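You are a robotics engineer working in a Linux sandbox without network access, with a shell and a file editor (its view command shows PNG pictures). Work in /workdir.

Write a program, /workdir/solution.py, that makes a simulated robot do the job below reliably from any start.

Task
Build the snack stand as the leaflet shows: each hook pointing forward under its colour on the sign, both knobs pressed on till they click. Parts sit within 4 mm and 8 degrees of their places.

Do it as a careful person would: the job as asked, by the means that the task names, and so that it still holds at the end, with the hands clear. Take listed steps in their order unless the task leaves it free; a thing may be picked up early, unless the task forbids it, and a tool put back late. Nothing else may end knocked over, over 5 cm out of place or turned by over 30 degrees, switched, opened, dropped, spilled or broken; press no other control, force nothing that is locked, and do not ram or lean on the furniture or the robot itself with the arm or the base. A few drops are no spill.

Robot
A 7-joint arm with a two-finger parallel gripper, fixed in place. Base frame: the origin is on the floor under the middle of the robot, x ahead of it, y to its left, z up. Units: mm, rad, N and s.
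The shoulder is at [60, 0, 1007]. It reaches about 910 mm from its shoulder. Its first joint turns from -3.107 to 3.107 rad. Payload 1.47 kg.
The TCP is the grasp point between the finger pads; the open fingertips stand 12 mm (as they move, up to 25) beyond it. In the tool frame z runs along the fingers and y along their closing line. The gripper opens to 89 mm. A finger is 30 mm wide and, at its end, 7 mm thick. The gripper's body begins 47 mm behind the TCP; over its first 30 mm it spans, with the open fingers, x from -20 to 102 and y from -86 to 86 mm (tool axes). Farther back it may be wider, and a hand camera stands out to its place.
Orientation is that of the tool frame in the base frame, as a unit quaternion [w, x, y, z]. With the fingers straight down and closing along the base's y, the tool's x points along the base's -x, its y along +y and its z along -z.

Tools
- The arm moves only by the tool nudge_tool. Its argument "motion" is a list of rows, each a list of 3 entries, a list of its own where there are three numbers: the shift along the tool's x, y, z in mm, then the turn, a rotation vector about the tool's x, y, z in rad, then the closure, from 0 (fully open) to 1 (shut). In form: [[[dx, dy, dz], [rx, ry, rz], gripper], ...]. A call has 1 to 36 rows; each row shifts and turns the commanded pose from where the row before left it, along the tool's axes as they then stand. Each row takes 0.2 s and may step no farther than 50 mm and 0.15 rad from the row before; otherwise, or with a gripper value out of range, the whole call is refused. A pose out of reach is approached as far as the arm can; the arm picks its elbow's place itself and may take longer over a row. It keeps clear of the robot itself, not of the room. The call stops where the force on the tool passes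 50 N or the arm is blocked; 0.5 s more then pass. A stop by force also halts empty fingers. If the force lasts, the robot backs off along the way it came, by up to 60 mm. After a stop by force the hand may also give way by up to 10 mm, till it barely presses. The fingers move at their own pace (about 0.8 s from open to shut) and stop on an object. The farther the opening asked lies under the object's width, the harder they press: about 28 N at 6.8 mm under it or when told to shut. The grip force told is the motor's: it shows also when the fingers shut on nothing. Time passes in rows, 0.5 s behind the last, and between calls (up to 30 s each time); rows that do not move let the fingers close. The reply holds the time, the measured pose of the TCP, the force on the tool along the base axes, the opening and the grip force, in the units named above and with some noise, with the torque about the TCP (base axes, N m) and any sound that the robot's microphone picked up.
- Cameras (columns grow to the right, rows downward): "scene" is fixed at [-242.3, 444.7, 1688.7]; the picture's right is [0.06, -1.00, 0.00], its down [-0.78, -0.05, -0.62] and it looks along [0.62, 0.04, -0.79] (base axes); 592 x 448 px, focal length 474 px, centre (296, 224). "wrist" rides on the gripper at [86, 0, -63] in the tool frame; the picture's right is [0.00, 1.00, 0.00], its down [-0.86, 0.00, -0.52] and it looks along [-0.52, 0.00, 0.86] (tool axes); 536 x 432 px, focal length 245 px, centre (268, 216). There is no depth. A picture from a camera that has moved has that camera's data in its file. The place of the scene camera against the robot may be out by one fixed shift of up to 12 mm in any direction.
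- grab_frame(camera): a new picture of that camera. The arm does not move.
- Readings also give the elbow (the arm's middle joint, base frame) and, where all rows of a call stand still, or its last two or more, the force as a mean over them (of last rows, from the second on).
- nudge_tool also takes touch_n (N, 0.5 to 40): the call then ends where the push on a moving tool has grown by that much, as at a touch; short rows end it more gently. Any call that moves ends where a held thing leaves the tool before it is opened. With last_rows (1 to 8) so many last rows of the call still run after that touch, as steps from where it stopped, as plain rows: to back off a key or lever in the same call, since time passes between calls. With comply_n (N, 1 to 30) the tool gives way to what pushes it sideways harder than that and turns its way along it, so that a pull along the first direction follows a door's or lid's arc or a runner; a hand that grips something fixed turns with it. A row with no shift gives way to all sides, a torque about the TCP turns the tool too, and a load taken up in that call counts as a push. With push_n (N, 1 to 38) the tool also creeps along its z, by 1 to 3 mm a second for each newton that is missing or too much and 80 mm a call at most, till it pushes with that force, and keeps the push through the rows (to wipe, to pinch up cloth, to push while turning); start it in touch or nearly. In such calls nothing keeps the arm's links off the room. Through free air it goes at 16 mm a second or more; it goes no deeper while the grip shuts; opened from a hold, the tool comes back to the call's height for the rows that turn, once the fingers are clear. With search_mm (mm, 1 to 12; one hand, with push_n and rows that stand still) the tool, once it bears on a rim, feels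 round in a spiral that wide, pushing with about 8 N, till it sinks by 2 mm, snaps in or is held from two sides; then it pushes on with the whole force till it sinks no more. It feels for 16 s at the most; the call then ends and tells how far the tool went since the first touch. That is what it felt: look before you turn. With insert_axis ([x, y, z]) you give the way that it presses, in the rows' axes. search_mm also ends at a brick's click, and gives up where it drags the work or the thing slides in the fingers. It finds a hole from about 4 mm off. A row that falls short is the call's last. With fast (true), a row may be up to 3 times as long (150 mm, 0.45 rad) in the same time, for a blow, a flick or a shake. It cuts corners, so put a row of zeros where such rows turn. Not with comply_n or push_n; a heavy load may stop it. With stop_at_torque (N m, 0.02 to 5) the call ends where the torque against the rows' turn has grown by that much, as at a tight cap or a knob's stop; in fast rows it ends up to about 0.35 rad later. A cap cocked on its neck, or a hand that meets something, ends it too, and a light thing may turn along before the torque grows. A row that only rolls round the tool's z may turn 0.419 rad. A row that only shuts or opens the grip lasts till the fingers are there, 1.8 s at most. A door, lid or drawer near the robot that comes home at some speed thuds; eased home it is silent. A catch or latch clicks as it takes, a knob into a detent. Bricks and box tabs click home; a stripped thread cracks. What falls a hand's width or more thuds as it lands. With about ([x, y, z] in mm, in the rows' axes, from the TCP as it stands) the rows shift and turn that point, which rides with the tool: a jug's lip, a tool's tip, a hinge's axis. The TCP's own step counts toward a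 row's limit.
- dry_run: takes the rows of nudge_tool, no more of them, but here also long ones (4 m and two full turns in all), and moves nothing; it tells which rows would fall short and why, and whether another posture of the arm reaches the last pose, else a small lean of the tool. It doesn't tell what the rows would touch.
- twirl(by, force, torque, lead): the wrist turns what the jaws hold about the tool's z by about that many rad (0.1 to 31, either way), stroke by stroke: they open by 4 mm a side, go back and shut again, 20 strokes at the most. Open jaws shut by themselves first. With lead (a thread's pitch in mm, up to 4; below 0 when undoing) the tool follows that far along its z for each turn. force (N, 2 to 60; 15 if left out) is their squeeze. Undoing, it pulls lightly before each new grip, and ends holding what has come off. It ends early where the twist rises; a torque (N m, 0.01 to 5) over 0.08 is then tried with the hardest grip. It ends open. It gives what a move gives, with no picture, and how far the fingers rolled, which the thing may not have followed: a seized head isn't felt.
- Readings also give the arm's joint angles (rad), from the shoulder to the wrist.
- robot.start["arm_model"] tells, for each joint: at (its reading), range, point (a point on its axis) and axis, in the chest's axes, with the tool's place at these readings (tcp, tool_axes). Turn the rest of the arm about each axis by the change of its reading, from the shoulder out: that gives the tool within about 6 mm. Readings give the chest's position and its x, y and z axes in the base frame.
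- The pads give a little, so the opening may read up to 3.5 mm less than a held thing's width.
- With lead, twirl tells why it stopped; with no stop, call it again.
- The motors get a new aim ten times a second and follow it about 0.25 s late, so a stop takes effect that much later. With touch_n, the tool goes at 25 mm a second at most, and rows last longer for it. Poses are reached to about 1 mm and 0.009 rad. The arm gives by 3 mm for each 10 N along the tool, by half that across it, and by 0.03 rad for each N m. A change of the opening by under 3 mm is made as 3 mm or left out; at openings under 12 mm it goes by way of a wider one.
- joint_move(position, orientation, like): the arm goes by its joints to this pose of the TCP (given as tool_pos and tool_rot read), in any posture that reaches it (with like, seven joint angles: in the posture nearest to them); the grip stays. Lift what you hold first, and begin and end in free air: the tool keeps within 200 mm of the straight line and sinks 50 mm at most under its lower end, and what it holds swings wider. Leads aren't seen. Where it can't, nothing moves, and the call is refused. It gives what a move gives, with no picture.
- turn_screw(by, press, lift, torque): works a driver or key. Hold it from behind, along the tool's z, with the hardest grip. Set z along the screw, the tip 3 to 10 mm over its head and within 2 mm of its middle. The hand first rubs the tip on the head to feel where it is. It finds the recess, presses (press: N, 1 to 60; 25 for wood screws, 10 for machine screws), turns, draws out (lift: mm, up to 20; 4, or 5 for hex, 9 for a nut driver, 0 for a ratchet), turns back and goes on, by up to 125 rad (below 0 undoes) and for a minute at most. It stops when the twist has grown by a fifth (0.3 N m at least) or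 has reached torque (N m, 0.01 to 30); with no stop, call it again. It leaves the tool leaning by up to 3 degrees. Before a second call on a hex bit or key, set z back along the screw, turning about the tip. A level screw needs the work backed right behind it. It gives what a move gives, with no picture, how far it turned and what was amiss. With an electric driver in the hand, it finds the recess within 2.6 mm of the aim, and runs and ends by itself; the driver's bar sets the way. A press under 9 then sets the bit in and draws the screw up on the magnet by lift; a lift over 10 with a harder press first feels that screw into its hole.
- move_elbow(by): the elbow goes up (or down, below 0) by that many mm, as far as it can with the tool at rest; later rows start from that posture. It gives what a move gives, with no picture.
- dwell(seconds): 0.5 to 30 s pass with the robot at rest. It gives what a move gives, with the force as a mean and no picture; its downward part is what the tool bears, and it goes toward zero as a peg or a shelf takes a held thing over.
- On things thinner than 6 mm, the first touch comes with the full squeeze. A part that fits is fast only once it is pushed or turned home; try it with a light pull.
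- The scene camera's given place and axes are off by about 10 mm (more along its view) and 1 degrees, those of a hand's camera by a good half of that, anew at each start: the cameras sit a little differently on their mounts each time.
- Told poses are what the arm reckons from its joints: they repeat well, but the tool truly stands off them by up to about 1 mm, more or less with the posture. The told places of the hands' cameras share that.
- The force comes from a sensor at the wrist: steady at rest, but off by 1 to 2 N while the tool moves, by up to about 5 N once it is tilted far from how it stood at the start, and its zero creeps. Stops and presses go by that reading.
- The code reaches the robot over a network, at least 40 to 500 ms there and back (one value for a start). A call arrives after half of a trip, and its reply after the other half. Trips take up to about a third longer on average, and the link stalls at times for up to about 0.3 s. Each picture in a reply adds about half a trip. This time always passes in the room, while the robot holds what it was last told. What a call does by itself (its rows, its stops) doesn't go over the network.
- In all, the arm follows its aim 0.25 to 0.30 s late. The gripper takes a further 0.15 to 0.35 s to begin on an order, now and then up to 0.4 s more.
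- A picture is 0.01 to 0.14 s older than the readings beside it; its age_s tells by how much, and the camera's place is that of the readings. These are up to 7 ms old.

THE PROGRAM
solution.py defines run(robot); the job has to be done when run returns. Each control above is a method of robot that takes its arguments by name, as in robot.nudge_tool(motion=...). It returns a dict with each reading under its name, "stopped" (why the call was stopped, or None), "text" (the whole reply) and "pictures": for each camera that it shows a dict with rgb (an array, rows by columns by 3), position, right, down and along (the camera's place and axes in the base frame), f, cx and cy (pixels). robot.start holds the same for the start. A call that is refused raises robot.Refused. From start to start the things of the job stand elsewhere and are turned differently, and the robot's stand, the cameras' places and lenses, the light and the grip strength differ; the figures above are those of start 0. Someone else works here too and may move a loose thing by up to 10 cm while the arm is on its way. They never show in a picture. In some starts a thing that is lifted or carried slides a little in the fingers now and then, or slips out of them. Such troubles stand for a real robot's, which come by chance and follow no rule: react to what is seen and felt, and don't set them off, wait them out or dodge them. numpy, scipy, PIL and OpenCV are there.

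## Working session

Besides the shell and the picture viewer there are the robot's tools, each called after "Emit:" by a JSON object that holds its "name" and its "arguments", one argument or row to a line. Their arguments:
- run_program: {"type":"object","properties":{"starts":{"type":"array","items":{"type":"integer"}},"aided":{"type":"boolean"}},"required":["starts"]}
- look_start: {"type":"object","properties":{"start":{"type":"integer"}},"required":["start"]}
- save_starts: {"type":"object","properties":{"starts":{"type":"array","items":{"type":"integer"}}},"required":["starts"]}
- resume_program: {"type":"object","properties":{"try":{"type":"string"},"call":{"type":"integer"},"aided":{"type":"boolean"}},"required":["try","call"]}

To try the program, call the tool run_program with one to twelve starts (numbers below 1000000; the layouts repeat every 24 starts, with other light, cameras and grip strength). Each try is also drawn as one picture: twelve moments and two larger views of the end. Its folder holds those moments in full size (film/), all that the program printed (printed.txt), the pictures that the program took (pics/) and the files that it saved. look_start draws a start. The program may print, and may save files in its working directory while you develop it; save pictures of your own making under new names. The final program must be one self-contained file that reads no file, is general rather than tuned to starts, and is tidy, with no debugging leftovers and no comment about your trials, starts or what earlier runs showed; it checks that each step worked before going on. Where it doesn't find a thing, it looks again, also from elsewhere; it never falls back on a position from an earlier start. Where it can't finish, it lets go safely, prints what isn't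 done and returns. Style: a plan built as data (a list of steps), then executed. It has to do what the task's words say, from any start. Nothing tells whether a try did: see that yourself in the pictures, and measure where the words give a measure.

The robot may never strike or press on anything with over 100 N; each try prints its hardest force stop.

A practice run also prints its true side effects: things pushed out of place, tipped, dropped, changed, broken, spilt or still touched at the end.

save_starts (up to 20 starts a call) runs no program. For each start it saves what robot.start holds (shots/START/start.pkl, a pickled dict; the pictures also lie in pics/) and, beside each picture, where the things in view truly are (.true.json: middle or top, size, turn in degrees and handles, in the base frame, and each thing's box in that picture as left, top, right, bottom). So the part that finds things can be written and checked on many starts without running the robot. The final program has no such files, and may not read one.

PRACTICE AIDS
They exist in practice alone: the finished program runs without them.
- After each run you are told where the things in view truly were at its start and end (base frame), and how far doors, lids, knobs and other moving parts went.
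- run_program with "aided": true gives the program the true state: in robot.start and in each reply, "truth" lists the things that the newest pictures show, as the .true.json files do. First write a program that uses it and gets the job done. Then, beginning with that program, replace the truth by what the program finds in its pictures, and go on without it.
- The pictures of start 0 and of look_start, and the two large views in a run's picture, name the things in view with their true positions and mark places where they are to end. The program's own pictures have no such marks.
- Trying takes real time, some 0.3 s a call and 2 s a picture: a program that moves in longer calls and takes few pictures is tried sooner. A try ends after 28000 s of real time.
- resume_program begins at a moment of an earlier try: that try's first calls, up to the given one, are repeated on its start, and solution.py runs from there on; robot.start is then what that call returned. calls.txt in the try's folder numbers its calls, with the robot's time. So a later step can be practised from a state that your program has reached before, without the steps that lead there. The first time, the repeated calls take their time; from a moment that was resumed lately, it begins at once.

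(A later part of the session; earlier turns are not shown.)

```bash
cd /workdir/dev; cat p5_plan.py
```

```text
# ---------------------------------------------------------------- the arm's reach

SHOULDER = np.array([60.0, 0.0, 1007.0])
UPPER_ARM, FOREARM, FOREARM_KINK, WRIST_OFFSET, HAND_LENGTH = 297.6, 351.1, 0.2225, 76.0, 246.8
FOREARM_HULL = Shape([Turned((0, 0, 0), [(-260, 72), (50, 72)])]).hull


def forearm_of(tools):
    """The forearm's frames with the elbow up: at the wrist, z along the forearm, x its upper side."""
    z = tools[..., :3, 2]
    hub = tools[..., :3, 3] - HAND_LENGTH * z - SHOULDER
    wrist = hub
    for _ in range(4):
        span, out = norm(wrist), unit(wrist * [1, 1, 0])
        cos = (span ** 2 + FOREARM ** 2 - UPPER_ARM ** 2) / (2 * span * FOREARM)
        pitch = (np.arcsin(wrist[..., 2] / span) - np.arccos(np.clip(cos, -1, 1)) - FOREARM_KINK)[..., None]
        along, top = np.cos(pitch) * out + np.sin(pitch) * UP, np.cos(pitch) * UP - np.sin(pitch) * out
        way = np.where(dot(z, top) > 0, -1, 1)[..., None]
        wrist = hub - WRIST_OFFSET * unit(way * (along - dot(along, z)[..., None] * z) + 0.02 * top)
    frames = np.array(tools)
    frames[..., :3, :] = np.stack([top, np.cross(along, top), along, wrist + SHOULDER], -1)
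    return frames


def strain(tools):
    """How awkward poses of the tool are for the arm: 0 is easy, inf is out of the question."""
    forearm = forearm_of(tools)
    wrist = forearm[..., :3, 3] - SHOULDER
    span = norm(wrist)
    berth = norm(np.maximum(wrist, [-np.inf, -np.inf, 0])) + 0.3 * np.minimum(wrist[..., 2], 0)
    up, aside, along = np.moveaxis((tools[..., None, :3, 2] @ forearm[..., :3, :3])[..., 0, :], -1, 0)
    twist = np.arctan2(np.abs(aside), np.abs(up) + 0.1)
    bend = np.copysign(np.arccos(np.clip(along, -1, 1)), -up)
    roll = np.arccos(np.clip(dot((tools - forearm)[..., :3, 3], tools[..., :3, 0]) / WRIST_OFFSET, -1, 1))
    raised = np.where(twist < 1, -bend, 0)
    cost = sum(np.maximum(excess, 0) ** 2 for excess in (
        (span - 590) / 50, (300 - berth) / 130, twist / 1.2, (0.5 - np.abs(bend)) / 0.7, (raised - 0.8) / 0.7,
        (roll - 1.5) / 1.4))
    return np.where((span < 644) & (berth > 150) & (raised < 1.55) & (roll < 3), cost, np.inf)


def tilt_of(tools):
    return np.arccos(np.clip(-tools[..., 2, 2], -1, 1))


class World:
    """What the arm has to keep clear of. The ground counts as a little lower: fingers may come close to it."""

    def __init__(self, board, foot, bodies):
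        self.board, self.into_foot = board, inverse(foot) @ board
        self.things = sum((body.hull for body in bodies), FIXTURES.hull.at(board) + SOCKETS.hull.at(foot))
        slabs = Shape([SLAB, TABLE]).hull.at(board) + Shape([PLATE]).hull.at(foot)
        self.hull = self.things + slabs.at(frame(-2 * UP))

    def ground(self, points):
        """The height of the table, the board or the foot's plate at points of the board's frame."""
        return np.where(PLATE.covers(apply(self.into_foot, points)), PLATE_THICKNESS,
                        np.where(SLAB.covers(points), 0, -BOARD_THICKNESS))

    def room(self, hull, tools, far=20.0):
        """The gap that a hull in the tool frame and the forearm keep, at each of the poses."""
        return np.minimum(hull.gaps(tools, self.hull, far), FOREARM_HULL.gaps(forearm_of(tools), self.hull, far))

    def heights(self, poses, points):
        """How high points that are carried to each of the poses stand over the ground."""
        poses = inverse(self.board) @ poses
        local = points @ poses[..., :3, :3].swapaxes(-1, -2) + poses[..., None, :3, 3]
        return local[..., 2] - self.ground(local)

    def grounded(self, shape, pose):
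        """The pose straight above or below a given one in which a shape touches the ground."""
        return shifted(pose, -self.heights(pose, shape.corners).min() * UP)

    def dropped(self, shape, pose):
        """The pose straight below a given one in which a shape first meets something."""
        poses = np.linspace(pose, self.grounded(shape, pose), 150)
        return poses[np.argmax(np.r_[shape.hull.gaps(poses[:-1], self.things) < 0, True])]

    def propped(self, shape, pose):
        """A pose on the ground if it has room; else the lowest ones in which the shape leans on what is there."""
        if shape.hull.gaps(pose, self.things)[0] > -3:
            return [pose]
        found, level = [], pose[:3, :3].T[np.argsort(np.abs(pose[2, :3]))[:2]]
        for hinge in (*level, *-level):
            poses = np.array([self.grounded(shape, turned_about(pose, shape.middle, angle * hinge))
                              for angle in np.geomspace(0.04, 1, 16)])
            found += list(poses[shape.hull.gaps(poses, self.things) > -1.5][:1])
        return sorted(found, key=lambda pose: apply(pose, shape.middle)[2])[:2]

    def bears(self, shape, pose):
        """Whether a shape at a pose roughly touches something, and does not lie deep in the ground."""
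        height = self.heights(pose, shape.corners).min()
        return height > -6 and min(height, shape.hull.gaps(pose, self.things)[0]) < 6

    def clear_height(self, shape, pose, room=4.0):
        """How far a part has to rise from a pose to be clear of all else."""
        heights = np.arange(0.0, 160, 2)
        gaps = shape.hull.gaps(np.array([shifted(pose, h * UP) for h in heights]), self.hull)
        return heights[np.argmax(np.r_[gaps[:-1], room] >= room)]

    def lift(self, shape, pose):
        """How far to lift a part; from a low place, so far that it stays clear if it slides in the fingers."""
        clear = self.clear_height(shape, pose)
        return clear + STANDOFF + SAG * (clear < 60)


# ---------------------------------------------------------------- grips

APPROACH, STANDOFF, SAG, AWKWARD = 45, 10, 35, 7.0
LEAST_ROOM, FAIR_ROOM, AMPLE_ROOM = 1.0, 3.0, 12.0
PAD_SPOTS = [((aside, 0, depth), cost + abs(aside) / 25) for aside in (0, -7, 7)
             for depth, cost in ((17, 0), (12, 0.1), (9, 0.3), (6, 0.9))] + [((-11, 0, 4), 1.6), ((11, 0, 4), 1.6)]


@dataclass(eq=False)
class Pinch:
    """A spot of a part that the pads may close on; the camera had best see one of the landmarks then.

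    Room is how much wider the fingers open. In a rough pinch the part may turn as they close.
    """
    point: tuple
    across: np.ndarray
    width: float
    cost: float = 0.0
    landmarks: tuple = ()
    angles: int = 24
    room: float = 12
    rough: bool = False

    def holds(self, opening):
        return self.width * (0.6 if self.rough else 1) - 3.6 < opening < self.width + 2

    def hull(self, wider=0, back=0):
        return hand_hull(self.width, self.width + self.room + wider, back)

    def grips(self, shape):
        """Poses of the tool in the part's frame, and their costs."""
        hub = frame(self.point, turn(swing(Y, self.across)))
        ways = np.array([hub @ spin(flip) @ spin(angle, Y) for flip in around(2)
                         for angle in around(self.angles)])
        spots = np.array([frame(spot - finger_reach(self.width) * UP) for spot, _ in PAD_SPOTS])
        grips = (ways[:, None] @ spots).reshape(-1, 4, 4)
        costs = self.cost + np.tile([cost for _, cost in PAD_SPOTS], len(ways))
        if self.landmarks:
            sights = np.array([apply(inverse(grip), self.landmarks) for grip in grips]) - LENS
            angles = np.arctan2(-sights[..., 0], sights[..., 2])
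            costs += 2 * ~((angles > -0.08) & (angles < 0.68)).any(1)
        clear = hand_hull(self.width + 6, self.width + self.room, APPROACH, False).gaps(grips, shape.hull) > 2
        return grips[clear], costs[clear]


@dataclass(eq=False)
class Kind:
    """A kind of part. Ups point up as it lies; twins are the turns that leave it the same."""
    name: str
    shape: Shape
    weight: float
    balance: tuple
    pinches: list
    ups: list
    twins: np.ndarray = field(default_factory=lambda: frame()[None])

    @cached_property
    def grips(self):
        return [(pinch, *pinch.grips(self.shape)) for pinch in self.pinches]

    @cached_property
    def rests(self):
        """How it may lie on a level at height 0, with its middle over the origin."""
        return [self.shape.resting(turn(swing(unit(up), UP))) for up in self.ups]

    @property
    def long(self):
        return self.shape.radius > 100

    def laid_down(self, pose, world):
        """The pose next to a given one in which it lies on the ground."""
        ups = np.vstack([unit(self.ups) @ twin[:3, :3].T for twin in pose @ self.twins])
        return world.grounded(self.shape, turned_about(pose, self.shape.middle, swing(ups[ups[:, 2].argmax()], UP)))

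    def ways_to_lie(self, pose, world):
        """Many poses on the ground that have its middle over the same spot as a given one."""
        spot = frame(apply(pose, self.shape.middle))
        return [world.grounded(self.shape, spot @ spin(yaw) @ rest) for rest in self.rests for yaw in around(12)]


ROUND = np.array([spin(angle) for angle in around(48)])
END_FOR_END = np.array([spin(a) @ over for a in around(2)
                        for over in (frame(), frame(RAIL_HEIGHT * UP) @ spin(math.pi, X))])


def bar_pinches(*sections):
    """Pinches along a bar with a sleeve at each end, for each (height, way across, width, cost)."""
    return [Pinch((x, 0, z), across, width, cost + abs(abs(x) - 45) / 60, tuple((end, 0, z) for end in SIDES))
            for x in (-45, 45, 0, -70, 70, -98, 98) for z, across, width, cost in sections]


POSTS = Kind("post", POST, 1.2, (0, 0, 100),
             [Pinch((0, 0, 228), Y, 8), *(Pinch((0, 0, z), Y, 15.6, cost) for z, cost in ((135, 0.3), (100, 0.4), (70, 1))),
              *(Pinch((0, 0, z), Y, width, 2, room=8, rough=True) for z, width in ((100, 15.6), (30, 15.6), (190, 8)))],
             [X], ROUND)
RAILS = Kind("rail", RAIL, 1.5, (0, 0, 11),
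             bar_pinches((6, Y, 8.4, 0), (16, Y, 8.4, 0), (11, UP, RAIL_HEIGHT, 0.5)), [UP, Y], END_FOR_END)
HOOKS = Kind("hook", HOOK, 0.3, (0, -6, -13),
             [*(Pinch((x, 0, -4), Y, 19.2, abs(x) / 10) for x in (0, -5, 5)), Pinch((0, 0, -8), X, 21.6, 0.5),
              Pinch((0, 0, -22), X, 21.6, 1), Pinch((0, 0, -HOOK_HEIGHT / 2), UP, HOOK_HEIGHT, 1),
              *(Pinch((x, 0, -27), Y, 19.2, 2) for x in (-8, 8)),
              *(Pinch((0, y, -20.4), way, 2.6, 3, rough=True) for y in (-32, -60) for way in (X, UP))],
             [X, -X, -Y, (0, 0.08, 1), (0, 0.1, -1)])
SIGNS = Kind("sign", SIGN, 0.7, (0, 0, 42),
             bar_pinches((50, Y, 4.8, 0), (35, Y, 4.8, 0.2), (44, UP, 52, 0.5)), [UP, -Y, Y])
KNOBS = Kind("knob", KNOB, 0.1, (0, 0, 17),
             [*(Pinch((0, 0, 18.5), Y, 22.6, cost, angles=48, room=room) for cost, room in ((0, 12), (1.5, 7))),
              *(Pinch((0, 0, 14.5), way, abs(way) @ (0, 22, KNOB_LENGTH), cost, room=7, rough=True)
                for skew, cost in ((0, 2), (3, 2), (-3, 2), (0.5, 3), (-0.5, 3), (1.2, 3), (-1.2, 3))
                for way in [unit((0, skew, 1))])],
             [X, UP, -UP, (1, 0, -1)], ROUND)


def handling(kind, pinch, grips, places, world, rise):
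    """The tool's poses and their costs, for each grip on the part at each place and up from there."""
    tools = places @ grips[:, None]
    lever = places[:, :3, :3] @ np.subtract(kind.balance, pinch.point)
    torque = kind.weight * dot(np.cross(lever, UP), tools[..., :3, 1])
    spread = (pinch.width + pinch.room) / 2 + 7
    tips = np.array([(x, y, finger_reach(pinch.width)) for x in (-15, 15) for y in (-spread, spread)])
    left = (tilt_of(tools) < 1.7) & (world.heights(tools, tips).min(-1) > 0.5)
    costs = np.where(left, 0.4 * tilt_of(tools) ** 2 + (torque / 95) ** 4, np.inf)
    costs[left] += np.max([strain(at) for at in (tools[left], tools[left] @ frame(-APPROACH * UP),
                                                 shifted(tools[left], rise * UP))], 0)
    costs[costs > np.sort(costs, 1)[:, :16 if pinch.rough else 8].max(1, keepdims=True)] = np.inf
    gaps = np.full(costs.shape, np.inf)
    for height in np.linspace(0, rise, 2 + int(rise / 40)):
        left = np.isfinite(costs) & (gaps > LEAST_ROOM)
        hand = pinch.hull(back=APPROACH * (height == 0))
        gaps[left] = np.minimum(gaps[left], world.room(hand, shifted(tools[left], height * UP), AMPLE_ROOM))
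    costs += (1 - np.minimum(gaps / AMPLE_ROOM, 1)) ** 2 + AWKWARD * (gaps < FAIR_ROOM)
    return tools, np.where(gaps > LEAST_ROOM, costs, np.inf)


@dataclass
class Transfer:
    """A way to take a part from where it is to a goal."""
    cost: float = np.inf
    pinch: Pinch = None
    grip: np.ndarray = None
    take: np.ndarray = None
    goal: np.ndarray = None


def cost_of(transfer):
    return transfer.cost


def best_transfers(kind, pose, targets, world, rough=False):
    """For each target, which is a set of goals, the best transfer to one of them; lower goals are better."""
    lift = world.lift(kind.shape, pose)
    rises = [world.clear_height(kind.shape, goals[0]) + STANDOFF for goals in targets]
    best = [Transfer() for _ in targets]
    for pinch, grips, costs in kind.grips:
        if (rough or not pinch.rough) and any(costs.min(initial=np.inf) < transfer.cost for transfer in best):
            takes, taking = handling(kind, pinch, grips, pose @ kind.twins, world, lift)
            for k, goals in enumerate(targets):
                rows = np.nonzero(costs + taking.min(1) < best[k].cost)[0]
                putting = handling(kind, pinch, grips[rows], goals, world, rises[k])[1]
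                for row, put in zip(rows, putting + (goals - goals[0])[:, 2, 3] / 8):
                    cost, take = costs[row] + taking[row].min() + put.min(), takes[row, taking[row].argmin()]
                    best[k] = min(best[k], Transfer(cost, pinch, grips[row], take, goals[put.argmin()]), key=cost_of)
    return best


def best_transfer(kind, pose, goals, world):
    return best_transfers(kind, pose, [goals], world)[0]


def halts(kind, rest, world):
    """Free places on the board where a part may be put down in a rest pose."""
    spots = itertools.product((-80, -105, -55, -130), (0, 100, -100, -300, 300))
    poses = np.array([frame((x, y, 3)) @ spin(yaw) @ rest for y, x in spots for yaw in around(8)])
    flat = np.array([(world.ground(apply(pose, kind.shape.corners)) == 0).all() for pose in poses])
    poses = world.board @ poses[flat]
    gaps = kind.shape.hull.gaps(poses, world.things, 45)
    return poses[np.argsort(-gaps, kind="stable")[:min(8, (gaps > 15).sum())]]


def best_detour(kind, pose, goals, world, later, extra=()):
    """A transfer to the halt from which the goals are easiest to reach in a later world; its cost is of both.

    Where no halt leads to the goals, it is one at which the part stands most nearly upright.
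    """
    rests = [*kind.rests, kind.shape.resting((inverse(world.board) @ pose)[:3, :3])]
    targets = [*(place[None] for rest in rests for place in halts(kind, rest, world)), *extra]
    best = Transfer()
    for first in sorted(best_transfers(kind, pose, targets, world, rough=True), key=cost_of):
        if first.cost + 1 < best.cost:
            halt = first.goal
            if world.heights(halt, kind.shape.corners).min() < 10:
                halt = kind.laid_down(halt, world)
            first.cost += 1 + min(best_transfer(kind, halt, goals, later).cost, 40 - 10 * halt[2, 2])
            best = min(best, first, key=cost_of)
    return best


def pressing_pose(point, world):
    """The easiest pose, or None, in which the flat side of the shut fingers lies on a point."""
    tools = np.array([frame(point, tool_axes(bearing, math.pi / 2 - 0.03)) @ frame((15, 0, -11))
                      for bearing in around(36)])
    costs = np.maximum(strain(tools), strain(shifted(tools, 15 * UP)))
    costs[world.room(hand_hull(0, 0), tools) < 10] = np.inf
    return tools[costs.argmin()] if np.isfinite(costs.min()) else None


# ---------------------------------------------------------------- routes and viewpoints

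ROUTE_ROOM, OPEN_ROOM = 16.0, 50.0
STEEP, SLANTED = (0, 0.3), (0.6, 0.9)


def lean_and_roll(tool):
    """The tool's swing from straight down, and its camera's bearing against that of the arm."""
    lean = swing(-UP, tool[:3, 2])
    heading = bearing_of(tool[:3, 3] - SHOULDER)
    return np.r_[lean, heading + wrap(bearing_of(turn(-lean) @ tool[:3, 0]) - heading)]


def between(start, end, stride):
    """Poses from start to end; the roll goes the way that keeps the last joint in its range."""
    first, last = lean_and_roll(start), lean_and_roll(end)
    if abs(wrap(last[3] - first[3])) < 0.3:
        last[3] = first[3] + wrap(last[3] - first[3])
    way = end[:3, 3] - start[:3, 3]
    count = max(1, math.ceil(max(norm(way) / stride, norm(last - first) / 0.1)))
    shares = np.arange(1, count + 1)[:, None] / count
    angles = first + shares * (last - first)
    poses = np.tile(start, (count, 1, 1))
    poses[:, :3, :3] = turn(angles[:, :3]) @ turn(angles[:, 3:] * UP) @ FINGERS_DOWN
    return shifted(poses, shares * way)


def ways_out(pose, board):
    """Ways up and towards the board's front from a pose: their lengths and their corners."""
    depth = apply(inverse(board), pose[:3, 3])[1]
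    lanes = {0, *(max(depth - y, 0) for y in (-10, -100, -170))}
    for rise, ahead in itertools.product((0, 30, 70, 130, 210, 300), lanes):
        for first in {rise, min(rise, 15) if ahead else rise}:
            shifts = [0 * UP, first * UP, first * UP - ahead * board[:3, 1], rise * UP - ahead * board[:3, 1]]
            yield 1.2 * rise + ahead + (first < rise), [shifted(pose, by) for by in shifts]


def route(start, end, hull, world):
    """The corners of the shortest clear way, which may rise and go round by the front; or None."""
    ends, known = [(pose, world.room(hull, pose)[0] - 1) for pose in (start, end)], {}
    if ends[1][1] < -2:
        return None

    def room_along(a, b):
        """The least gap on a straight leg, where it is less than the ends of the route account for."""
        key = a.tobytes() + b.tobytes()
        if key not in known:
            poses = between(a, b, 14)
            due = np.min([gap + 0.2 * np.maximum(distance(pose, poses) - 35, 0) for pose, gap in ends], 0)
            easy = (np.isfinite(strain(poses)) | (distance(start, poses) < 60)).all()
            gaps = world.room(hull, poses) if easy else -np.inf * np.ones(len(poses))
            known[key] = gaps[gaps < due].min(initial=np.inf)
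        return known[key]

    ways = []
    for (there, out), (again, back) in itertools.product(ways_out(start, world.board), ways_out(end, world.board)):
        a, b = out[-1], back[-1]
        length = there + again + norm(a[:3, 3] - b[:3, 3])
        ways.append((length, out, [a, b], back[::-1]))
        ways += [(length + 60, out, [a, frame(p[:3, 3], q[:3, :3]), b], back[::-1]) for p, q in ((a, b), (b, a))]
    ways.sort(key=lambda way: way[0])
    for room, (_, out, across, back) in itertools.product((ROUTE_ROOM, ROUTE_ROOM / 2), ways):
        if all(room_along(a, b) > room for part in (out, back, across) for a, b in itertools.pairwise(part)):
            return [b for a, b in itertools.pairwise(out + across + back) if distance(a, b) > 0.01] or [end]
    return None


def wriggle(pose, hull, world):
    """Small steps, found by chance, from a pose out into the open; only the pose itself where none are found."""
    random, paths, gap = np.random.default_rng(0), [[pose]], world.room(hull, pose, OPEN_ROOM)[0]
    for _ in range(2000 * (-1 < gap < OPEN_ROOM)):
        aim = pose @ frame(axes=turn(random.normal(0, 0.4, 3)))
        aim = shifted(aim, random.normal(100 * UP - 50 * world.board[:3, 1], 120))
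        path = paths[distance(np.array([path[-1] for path in paths]), aim).argmin()]
        poses = between(path[-1], towards(path[-1], aim, 25), 6)
        gaps = world.room(hull, poses, OPEN_ROOM)
        if np.isfinite(strain(poses)).all() and (gaps > np.minimum(gap - 1 + distance(pose, poses) / 20, 6)).all():
            paths.append([*path, poses[-1]])
            if gaps[-1] >= OPEN_ROOM:
                return paths[-1]
    return [pose]


def winding_route(start, end, hull, world):
    """Like a route, but it may wriggle out of a tight spot and into one."""
    out, back = wriggle(start, hull, world), wriggle(end, hull, world)[::-1]
    middle = route(out[-1], back[0], hull, world)
    return middle and out[1:] + middle + back[1:]


def viewpoints(camera, target, others, hull, world, earlier, side=np.zeros(3), tilts=STEEP + SLANTED):
    """Poses of the tool that show a body well, from a side, and unlike the earlier views; best first."""
    lens, heading = inverse(camera.tool) @ camera.pose, bearing_of(target.middle - SHOULDER)
    tools, costs, nearest = [], [], 140 + 0.8 * target.shape.radius
    for roll, tilt, high, far in itertools.product(np.linspace(-1.5, 1.5, 7), tilts, (0, 0.35), (1, 1.35, 1.8)):
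        axes = tool_axes(heading + roll, tilt)
        spot = apply(lens, nearest * far * unit([0, -high, 1]))
        tools.append(frame(target.middle - axes @ spot, axes))
        sight = unit(axes @ (spot - lens[:3, 3]))
        novelty = min([norm(swing(target.middle - view.eye, sight)) for view in earlier], default=0.9)
        costs.append(math.log(far) - min(novelty, 0.9) + (novelty < 0.1) + 3 * dot(sight, side))
    tools = np.array(tools)
    costs = np.where(world.room(hull, tools, 30) > 22, costs + strain(tools), np.inf)
    order = [k for k in np.argsort(costs)[:40] if np.isfinite(costs[k])]
    for k in order:
        there = camera.carried_to(tools[k])
        points = apply(target.pose, target.shape.outline(apply(inverse(target.pose), there.eye), 0.03)[0])
        costs[k] += 3 * (1 - there.shows(points, others).mean())
    return [tools[k] for k in sorted(order, key=lambda k: costs[k])]
```

```bash
cd /workdir/dev; cat p6_arm.py; sed -n 1,330p p7_job.py
```

```text
# ---------------------------------------------------------------- the arm

class Trouble(Exception):
    """A step did not go as it should."""


class FellShort(Trouble):
    """The arm could not take a pose."""


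class InVain(Trouble):
    """A long effort led to nothing."""


def pose_in(reply):
    w, x, y, z = reply["tool_rot"]
    return frame(reply["tool_pos"], Rotation.from_quat([x, y, z, w]).as_matrix())


class Arm:
    """The robot's controls in terms of poses. Aim is the commanded pose, as well as it is known."""

    def __init__(self, robot):
        self.robot, self.closure, self.clicked = robot, 0.0, False
        self.mount, self.lens, self.bias = Mount(), None, frame()
        self.note(robot.start)

    def note(self, reply):
        self.reply, self.opening, self.joints = reply, reply["opening"], np.array(reply["joint angles"])
        self.aim = self.pose = pose_in(reply) @ self.bias
        self.listen(reply)

    def listen(self, reply):
        sounds = " ".join(line for line in reply["text"].splitlines() if line.startswith("heard"))
        self.clicked |= "snap" in sounds or "click" in sounds

    def nudge(self, steps, **options):
        rows = [[step[:3, 3].tolist(), rotvec(step).tolist(), self.closure] for step in steps]
        try:
            self.note(self.robot.nudge_tool(motion=rows, **options))
        except self.robot.Refused as refusal:
            raise Trouble(str(refusal)) from refusal
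        return self.reply["stopped"] or ""

    def run_rows(self, poses, **options):
        """Tells whether the rows ran to their end; only a touch that was asked for may end them early."""
        stopped = self.nudge([inverse(a) @ b for a, b in zip([self.aim, *poses], poses)], **options)
        if stopped and "as much as was asked" not in stopped:
            raise Trouble(stopped)
        if "out of reach" in self.reply["text"] or (not stopped and distance(self.pose, poses[-1]) > 20):
            raise FellShort("the arm fell short")
        if not stopped:
            self.aim = blend(poses[-1], self.pose, 0.5)
        return not stopped

    def move(self, goal, stride=30.0, **options):
        """Goes to a pose in a straight line; tells whether it got there without a touch."""
        poses = between(self.aim, goal, stride)
        return all(self.run_rows(poses[i:i + 36], **options) for i in range(0, len(poses), 36))

    def rise(self, height, stride, **options):
        return self.move(shifted(self.aim, height * UP), stride, **options)

    def line_up(self, goal, points, tolerance=0.8):
        """Trims the tool's pose till the points (tool frame) stand over their places at the goal."""
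        for _ in range(4):
            if norm((apply(self.pose, points) - apply(goal, points))[:, :2]).max() < tolerance:
                break
            self.move(goal, stride=8, touch_n=6)

    def bear_down(self, force):
        """Presses straight down with a force for a while."""
        self.nudge([frame()] * 12, push_n=force, insert_axis=(-self.pose[2, :3]).tolist())

    def change_posture(self, goal, joints):
        """Goes by the joints to a pose, in the posture nearest to the given one; tells whether it could."""
        goal = goal @ inverse(self.bias)
        x, y, z, w = Rotation.from_matrix(goal[:3, :3]).as_quat()
        try:
            self.note(self.robot.joint_move(position=goal[:3, 3].tolist(), orientation=[w, x, y, z],
                                            like=np.asarray(joints, float).tolist()))
        except self.robot.Refused:
            return False
        return not self.reply["stopped"]

    def swing_to(self, goal):
        """Goes by the joints to a pose, and ends with the elbow up."""
        return self.change_posture(goal, [bearing_of(goal[:3, 3] - SHOULDER), -0.3, 0, 2, 0, 1.3, 0])

    def unroll(self):
        """Rolls the tool till the last joint is in the middle of its range."""
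        self.run_rows([self.aim @ spin(angle) for angle in np.linspace(0, -self.joints[6], 25)])

    @property
    def twist(self):
        """How far the joints have wound away from the posture with the elbow up."""
        facing = bearing_of(forearm_of(self.pose)[:3, 3] - SHOULDER)
        return np.abs(self.joints[0:5:2] - [facing, 0, 0]).max()

    def straighten(self):
        """Brings a leaning elbow back up in small steps, with the tool nearly at rest."""
        for _ in range(3):
            if 0.35 < abs(self.joints[2]) < 1.5 and abs(self.joints[5]) > 0.25:
                step = np.clip(self.joints[2], -0.45, 0.45) * np.array([1, 0, -1, 0, 0, 0, 0])
                self.change_posture(self.pose, self.joints + step)

    def set_opening(self, opening):
        closure = float(np.clip(1 - opening / FULL_OPENING, 0, 1))
        if closure != self.closure:
            self.closure = closure
            self.run_rows([self.aim])

    def picture(self, camera, mount):
        reply = self.robot.grab_frame(camera=camera)
        self.listen(reply)
        return View(reply["pictures"][camera], mount, self.pose, self.opening)

    def look(self):
        """A wrist picture. Its told place is finer than the tool's, so the tool's pose follows it."""
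        view = self.picture("wrist", self.mount)
        if self.lens is not None:
            view.tool = view.told @ inverse(self.lens)
            change = inverse(self.pose) @ view.tool
            self.pose, self.aim, self.bias = view.tool, self.aim @ change, self.bias @ change
        return view


# ---------------------------------------------------------------- the job

SURE, SEEN, FAINT, CHANCE = 0.52, 0.42, 0.32, 0.22
TABLE_AREA = np.array([(-560, -190), (560, 260)])
AIRSPACE = np.c_[TABLE_AREA, (-15, 285)]
SWEEP = [(-290, -40), (0, -60), (290, -40), (-170, 120), (170, 120)]
SLANTED_SWEEP = [(290, -10), (110, -10), (-110, -10), (-290, -10)]
LOOKOUTS = [(0, 0, 0), (-150, -20, 0), (0, 30, 50), (150, -20, 0)]
HOPS = [(0, 0), (0, 1.3), (0, -1.3), (1.5, 0), (-1.5, 0), (0, 2.6), (0, -2.6)]
SWAYS = (3.3, -3.3, 6.6, -6.6, 10, -10)
PATCH = Shape([Block((-130, -90, 0), (130, 90, 1))])
STAND_FRONT = Shape([Block((-135, STAND_Y - 20, RAIL_SEAT), (135, STAND_Y - 19, KNOB_SEAT))])


class Part(Body):
    """A part of the kit. Its pose is None while it is lost; views are those it was last seen in."""

    def __init__(self, kind, kept=None):
        super().__init__(kind.shape, None)
        self.kind, self.kept, self.views, self.fallen = kind, kept, [], False


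@dataclass(eq=False)
class Seat:
    """A part's place in the stand. It goes on over the given points of other seats.

    Give is how much higher the part stands till it is pressed; slide is how far it may slide down by itself.
    """
    name: str
    part: Part
    spot: tuple
    over: list = field(default_factory=list)
    give: float = 0.0
    slide: float = 0.0
    hue: float = None
    filled: bool = False

    def admits(self, height):
        """Whether a part that was lowered to so high over the seat may be let go."""
        return -7 < height < max(self.give, self.slide) + 4


def tint_of(views, points, others):
    """The colour that the points show in the views, as a spot on the colour wheel; None where they are hidden."""
    colours = np.vstack([sample(view.soft, view.project(points)[None])[0][view.shows(points, others)]
                         for view in views])
    if len(colours) < len(points) / 2:
        return None
    red, green, blue = (colours / (colours.sum(1, keepdims=True) + 20)).mean(0)
    return np.array([2 * red - green - blue, math.sqrt(3) * (green - blue)])


def patch_of(xs, ys, zs):
    return np.array(list(itertools.product(xs, ys, zs)), float)


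BLANK = 0.2
FIELD_FACE = patch_of(np.linspace(-30, 30, 9), [-3], (27, 44, 61))
HOOK_FACES = np.vstack([patch_of((-11.2, 11.2), (-5, 0, 5), (-4, -8)), patch_of((-6, 0, 6), (-5, 0, 5), [0.4]),
                        patch_of((-6, 0, 6), (-10, 10), (-6, -12))])


class Job:
    """What is known of the room, and the work done in it."""

    def __init__(self, robot, seats):
        self.arm, self.seats = Arm(robot), seats
        self.board = self.foot = self.leaflet = self.camera = self.grasp = None
        self.leaflet_at, self.overview, self.putting_back = LEAFLET_AT, [], False

    # ------------------------------------------------------------ getting about

    @property
    def parts(self):
        return [seat.part for seat in self.seats]

    @property
    def held(self):
        return next((part for part in self.parts if part.held), None)

    def place(self, seat):
        return self.foot.pose @ frame(seat.spot)

    def goals(self, seat):
        """The poses in which a seat's part may be let go."""
        poses = self.place(seat) @ seat.part.kind.twins
        return np.concatenate([shifted(poses, height * UP) for height in sorted({0, seat.slide})])

    def others(self, *but):
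        """The board, the foot, the leaflet and the parts whose poses are known."""
        bodies = [self.board, self.foot, self.leaflet, *self.parts]
        return [body for body in bodies if body.pose is not None and body not in but]

    def world(self, *but):
        bodies = [body for body in self.others(self.board, self.foot, *but) if not body.held]
        return World(self.board.pose, self.foot.pose, bodies)

    def hand(self, *tools):
        """The hull of the hand and what it holds, also where that may slide to with the tool at some poses."""
        opening = round(self.arm.opening)
        places = [frame(), *(frame(-SAG * tool[2, :3]) for tool in tools)] if self.held else []
        return sum((self.held.hull.at(place) for place in places), hand_hull(opening, opening))

    def travel(self, goal):
        """Goes to a pose by a clear route, feeling its way where that is narrow; tells whether there was one."""
        start, world = self.arm.pose, self.world()
        hand, wide = self.hand(), self.hand(start, goal)
        roomy = self.held and world.room(wide, start)[0] > 0
        corners = ((roomy and route(start, goal, wide, world)) or route(start, goal, hand, world)
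                   or winding_route(start, goal, hand, world))
        for corner in corners or ():
            gaps = world.room(hand, np.array([self.arm.pose, *between(self.arm.pose, corner, 14)]))
            if gaps[0] > 15:
                self.arm.straighten()
            last = self.arm.pose
            if gaps.min() > ROUTE_ROOM or norm(rotvec(inverse(last) @ corner)) > 0.2:
                self.arm.move(corner)
            elif not self.arm.move(corner, stride=10, touch_n=5):
                self.arm.move(towards(self.arm.pose, last, 15))
                raise Trouble("the hand met something on its way")
        return corners is not None

    def reach(self, goal):
        """Goes to a pose, by way of home if the joints have to be unwound; tells whether it got there."""
        for attempt in range(3):
            if attempt > 1 or (self.arm.twist > 1.5 and not self.held):
                self.go_home()
            with suppress(FellShort):
                return self.travel(goal)
        return False

    def go(self, goal):
        if not self.reach(goal):
            raise Trouble("no clear way for the arm")

    def home(self):
        """A pose high over the board; the closer that is to the shoulder, the less the tool leans."""
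        spot = self.board.pose @ frame((0, -60, 360))
        return spot @ frame(axes=tool_axes(math.pi / 2, min((norm(spot[:3, 3] - SHOULDER) - 270) / 330, 0.45)))

    def go_home(self):
        """Goes high over the board, and takes the posture with the elbow up."""
        for _ in range(3):
            with suppress(FellShort):
                if self.travel(self.home()):
                    break
                self.arm.rise(20, 5, touch_n=4)
        if self.arm.twist > 0.7 and self.world().room(self.hand(), self.arm.pose, OPEN_ROOM)[0] >= OPEN_ROOM:
            self.arm.swing_to(self.home())

    # ------------------------------------------------------------ looking

    def look(self):
        self.camera = self.arm.look()
        return self.camera

    def look_at(self, body, earlier=(), others=None, **wishes):
        """A picture of a body from close by, and from another side than the earlier ones."""
        others = self.others(body) if others is None else others
        for tool in viewpoints(self.camera, body, others, self.hand(), self.world(), earlier, **wishes)[:8]:
            if self.reach(tool):
                return self.look()
        raise Trouble("no way to a viewpoint")

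    def look_down(self, spot, earlier, **wishes):
        return self.look_at(Body(PATCH, self.board.pose @ frame((*spot, 6))), earlier, self.others(self.board), **wishes)

    def find_board(self, views, heights, area):
        guesses = [guess for z in heights for guess in scan(views, [], SETTING_PLAN, [frame()], frame(z * UP), area, 4, 3)]
        trials = [Body(SETTING, pose) for _, pose in sorted(guesses, key=lambda guess: -guess[0])[:8]]
        for trial in trials:
            fit(views, [trial], [Freedom(trial, (15, 15, 20), (0.015, 0.015, 0.03))], reach=10)
        pose = max(trials, key=lambda trial: support(views, trial)[0]).pose
        self.lay_out(frame(pose[:3, 3]) @ spin(bearing_of(pose[:3, 0])))

    def lay_out(self, pose):
        """Takes the board to be at a pose, and all that has a place of its own to be there."""
        self.board, self.foot, self.leaflet = Body(BOARD, pose), Body(FOOT, pose), Body(LEAFLET, pose @ self.leaflet_at)
        for part in self.parts:
            part.pose = part.kept and pose @ frame(part.kept)

    def find_leaflet(self, views):
        for slack in (15, 4):
            freedom = Freedom(self.leaflet, (slack, slack / 3, 0), (0, 0, 0.015), axes=self.board.pose[:3, :3])
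            fit(views, [self.leaflet], [freedom], [self.board], slack + 2)
        self.leaflet_at = inverse(self.board.pose) @ self.leaflet.pose

    def calibrate(self, views, reach):
        """Fits the board's pose and the wrist camera's mount together; gives the support for them."""
        setting, others = Body(SETTING, self.board.pose), self.others(self.board, self.foot)
        freedoms = [Freedom(self.arm.mount, [6] * 3, [0.008] * 3), Freedom(setting, [6] * 3, (0, 0, 0.01))]
        fit(views, [setting], freedoms, others, reach)
        self.lay_out(setting.pose)
        return support(views, setting, others)[0]

    def survey(self):
        """Finds the board, first in the scene picture and then from all sides with the wrist camera."""
        scene = self.arm.picture("scene", Mount())
        self.find_board([scene], range(660, 861, 30), [(-300, -800), (850, 800)])
        self.find_leaflet([scene])
        self.arm.rise(max(0, self.home()[2, 3] - self.arm.pose[2, 3]), 30)
        if not self.arm.swing_to(self.home()):
            self.arm.unroll()
            self.arm.move(self.home())
        views, (*middle, height) = [self.look()], self.board.pose[:3, 3]
        self.find_board(views, height + np.arange(-40, 41, 20), np.add(middle, [[-90], [90]]))
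        for spot, tilts in [*((spot, STEEP) for spot in SWEEP), *((spot, SLANTED[-1:]) for spot in SLANTED_SWEEP)]:
            views.append(self.look_down(spot, views[1:], tilts=tilts))
            self.calibrate(views, 16)
        if self.calibrate(views, 5) < SEEN:
            raise Trouble("the board is not found")
        fit([scene], [self.board, self.foot], [Freedom(scene.mount, [10] * 3, [0.015] * 3)], self.others(), 20)
        self.find_leaflet([scene, *views])
        lenses = [inverse(view.tool) @ view.told for view in views]
        self.arm.lens = reduce(lambda mean, k: blend(mean, lenses[k], 1 / (k + 1)), range(len(lenses)), lenses[0])
        self.overview = views[1:]

    def follow(self, base, riders, view):
        """Moves the board or the foot, with what it bears, where a view shows it pushed; tells whether it was."""
        others, poses = self.others(base), [base.pose]
        known = support([view], base, others)[0]
        if known < SEEN and base is self.foot:
            rest, area = frame(-FOOT.middle * [1, 1, 0]), [(-150, -90), (150, 120)]
            poses += [pose for _, pose in scan([view], others, FOOT, [rest], self.board.pose, area, 2)]
        trials = [Body(base.shape, pose) for pose in poses]
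        for trial in trials:
            freedom = Freedom(trial, (10, 10, 0), (0, 0, 10 / base.shape.radius), base.shape.middle)
            fit([view], [trial], [freedom], others, 24)
        (share, count), pose = max(((support([view], t, others), t.pose) for t in trials), key=lambda t: t[0])
        if share < max(SEEN, known + 0.2) or count < 30 or distance(base.pose, pose) < 4.5:
            return False
        for body in (*riders, base):
            body.pose = pose @ inverse(base.pose) @ body.pose
        return True

    def follow_foot(self, view):
        return self.follow(self.foot, [seat.part for seat in self.seats if seat.filled], view)

    def refit(self, part, views, slack=2.5):
        """Fits a part that stands in the room; gives the share and the count of its edges that show."""
        size = np.ptp(part.shape.corners, axis=0)
        turns = np.minimum(0.12, 2 * slack / np.sqrt(dot(size, size) - size ** 2))
        fit(views, [part], [Freedom(part, [slack] * 3, turns, part.shape.middle)], self.others(part))
        return support(views, part, self.others(part))

    def guesses(self, part, views, area):
        """Poses within an area where the views suggest a part."""
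        world = self.world(part)
        found = scan(views, self.others(part), part.shape, part.kind.rests, world.board, area, 1.5, 2, world.ground, 4)
        return [propped for _, pose in found for propped in world.propped(part.shape, pose)]

    def leanings(self, part, views):
        """Poses in which the views suggest a long part, however it leans on other things."""
        world, others = self.world(part), self.others(part)
        found = scan_space(views, others, part.shape, part.kind.rests, world.board, AIRSPACE)
        trials = [Body(part.shape, pose) for pose in found]
        for trial in trials:
            self.refit(trial, views, 4)
        return [trial.pose for trial in trials if world.bears(part.shape, trial.pose)]

    def likeliest(self, part, views, poses, handicap=0.0):
        """Fits a part from each pose and keeps the best, the first being favoured; gives its support."""
        tries, world = [], self.world(part)
        for part.pose in poses:
            share, count = self.refit(part, views)
            share *= world.heights(part.pose, part.shape.corners).min() > -8
            tries.append(((share - CHANCE - handicap * bool(tries)) * count, share, part.pose))
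        _, share, part.pose = max(tries, key=lambda t: t[0])
        return share

    def bed_down(self, part, views):
        """Takes a part to lie on the ground, where the views bear that out as well as its free pose."""
        world, others = self.world(part), self.others(part)
        bedded = Body(part.shape, part.kind.laid_down(part.pose, world))
        sunk = world.heights(part.pose, part.shape.corners).min() < -3
        if sunk or distance(part.pose, bedded.pose, part.shape.radius / 2) < 25:
            fit(views, [bedded], [Freedom(bedded, (3, 3, 0.3), (0, 0, 2 / part.shape.radius), part.shape.middle,
                                          np.eye(3))], others)
            if support(views, bedded, others)[0] > support(views, part, others)[0] - (0.15 if sunk else 0.06):
                part.pose = bedded.pose

    def perches(self, part):
        """For a hook, its poses in the middle of the bars that it may hang on."""
        if part.kind is not HOOKS:
            return []
        return [self.board.pose @ frame(HOOKS_KEPT[1]), self.foot.pose @ frame((0, STAND_Y, HOOK_SEAT))]

    def identify(self, part, least=SEEN):
        """Looks at where a part is thought to be; tells whether it is there or lies close by."""
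        thought, expected, views = part.pose, bool(part.views), []
        area = apply(inverse(self.board.pose), part.middle)[:2] + [[-110], [110]]
        for attempt in range(3):
            aim, latest = part.middle, part.pose
            views.append(self.look_at(part, views))
            views.append(self.look_at(part, views))
            share = self.likeliest(part, views, [thought])
            if share < SURE or not expected:
                poses = [thought, latest, *self.guesses(part, views, area)[:5]]
                poses += [turned_about(pose, part.shape.middle, math.pi * UP) for pose in poses]
                hung = [perch @ frame(along * X) for perch in self.perches(part) for along in range(-104, 105, 8)]
                poses += [pose for pose in hung if norm((pose - thought)[:2, 3]) < 120]
                share = self.likeliest(part, views, poses, 0.08 * expected)
                if part.kind is KNOBS:
                    poses = [part.pose, *KNOBS.ways_to_lie(part.pose, self.world(part))]
                    share = self.likeliest(part, views, poses, 0.08 * expected)
                elif part.fallen and part.kind.long and share < SURE:
                    share = self.likeliest(part, views, [part.pose, *self.leanings(part, views)], 0.03)
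            centred = norm(part.middle - aim) < 25
            if (centred and (share > SEEN or attempt)) or (share < FAINT and not expected):
                break
        stayed = expected and norm(part.middle - apply(thought, part.shape.middle)) < 6
        part.views = views if centred and share > (FAINT if stayed else least) else []
        self.bed_down(part, views)
        return bool(part.views)

    def spotted(self, part):
        """The pose, if any, in which a long part that fell shows from a safe height: it may stand up anywhere."""
        thought, views = part.pose, []
        for offset in LOOKOUTS:
            if self.reach(shifted(self.home(), self.board.pose[:3, :3] @ offset)):
                views.append(self.look())
        if len(views) < 2:
            return []
        share = self.likeliest(part, views, [*self.guesses(part, views, TABLE_AREA)[:4], *self.leanings(part, views),
                                             *([] if thought is None else [thought])])
        found, part.pose = part.pose, thought
        return [found] if share > FAINT else []
```

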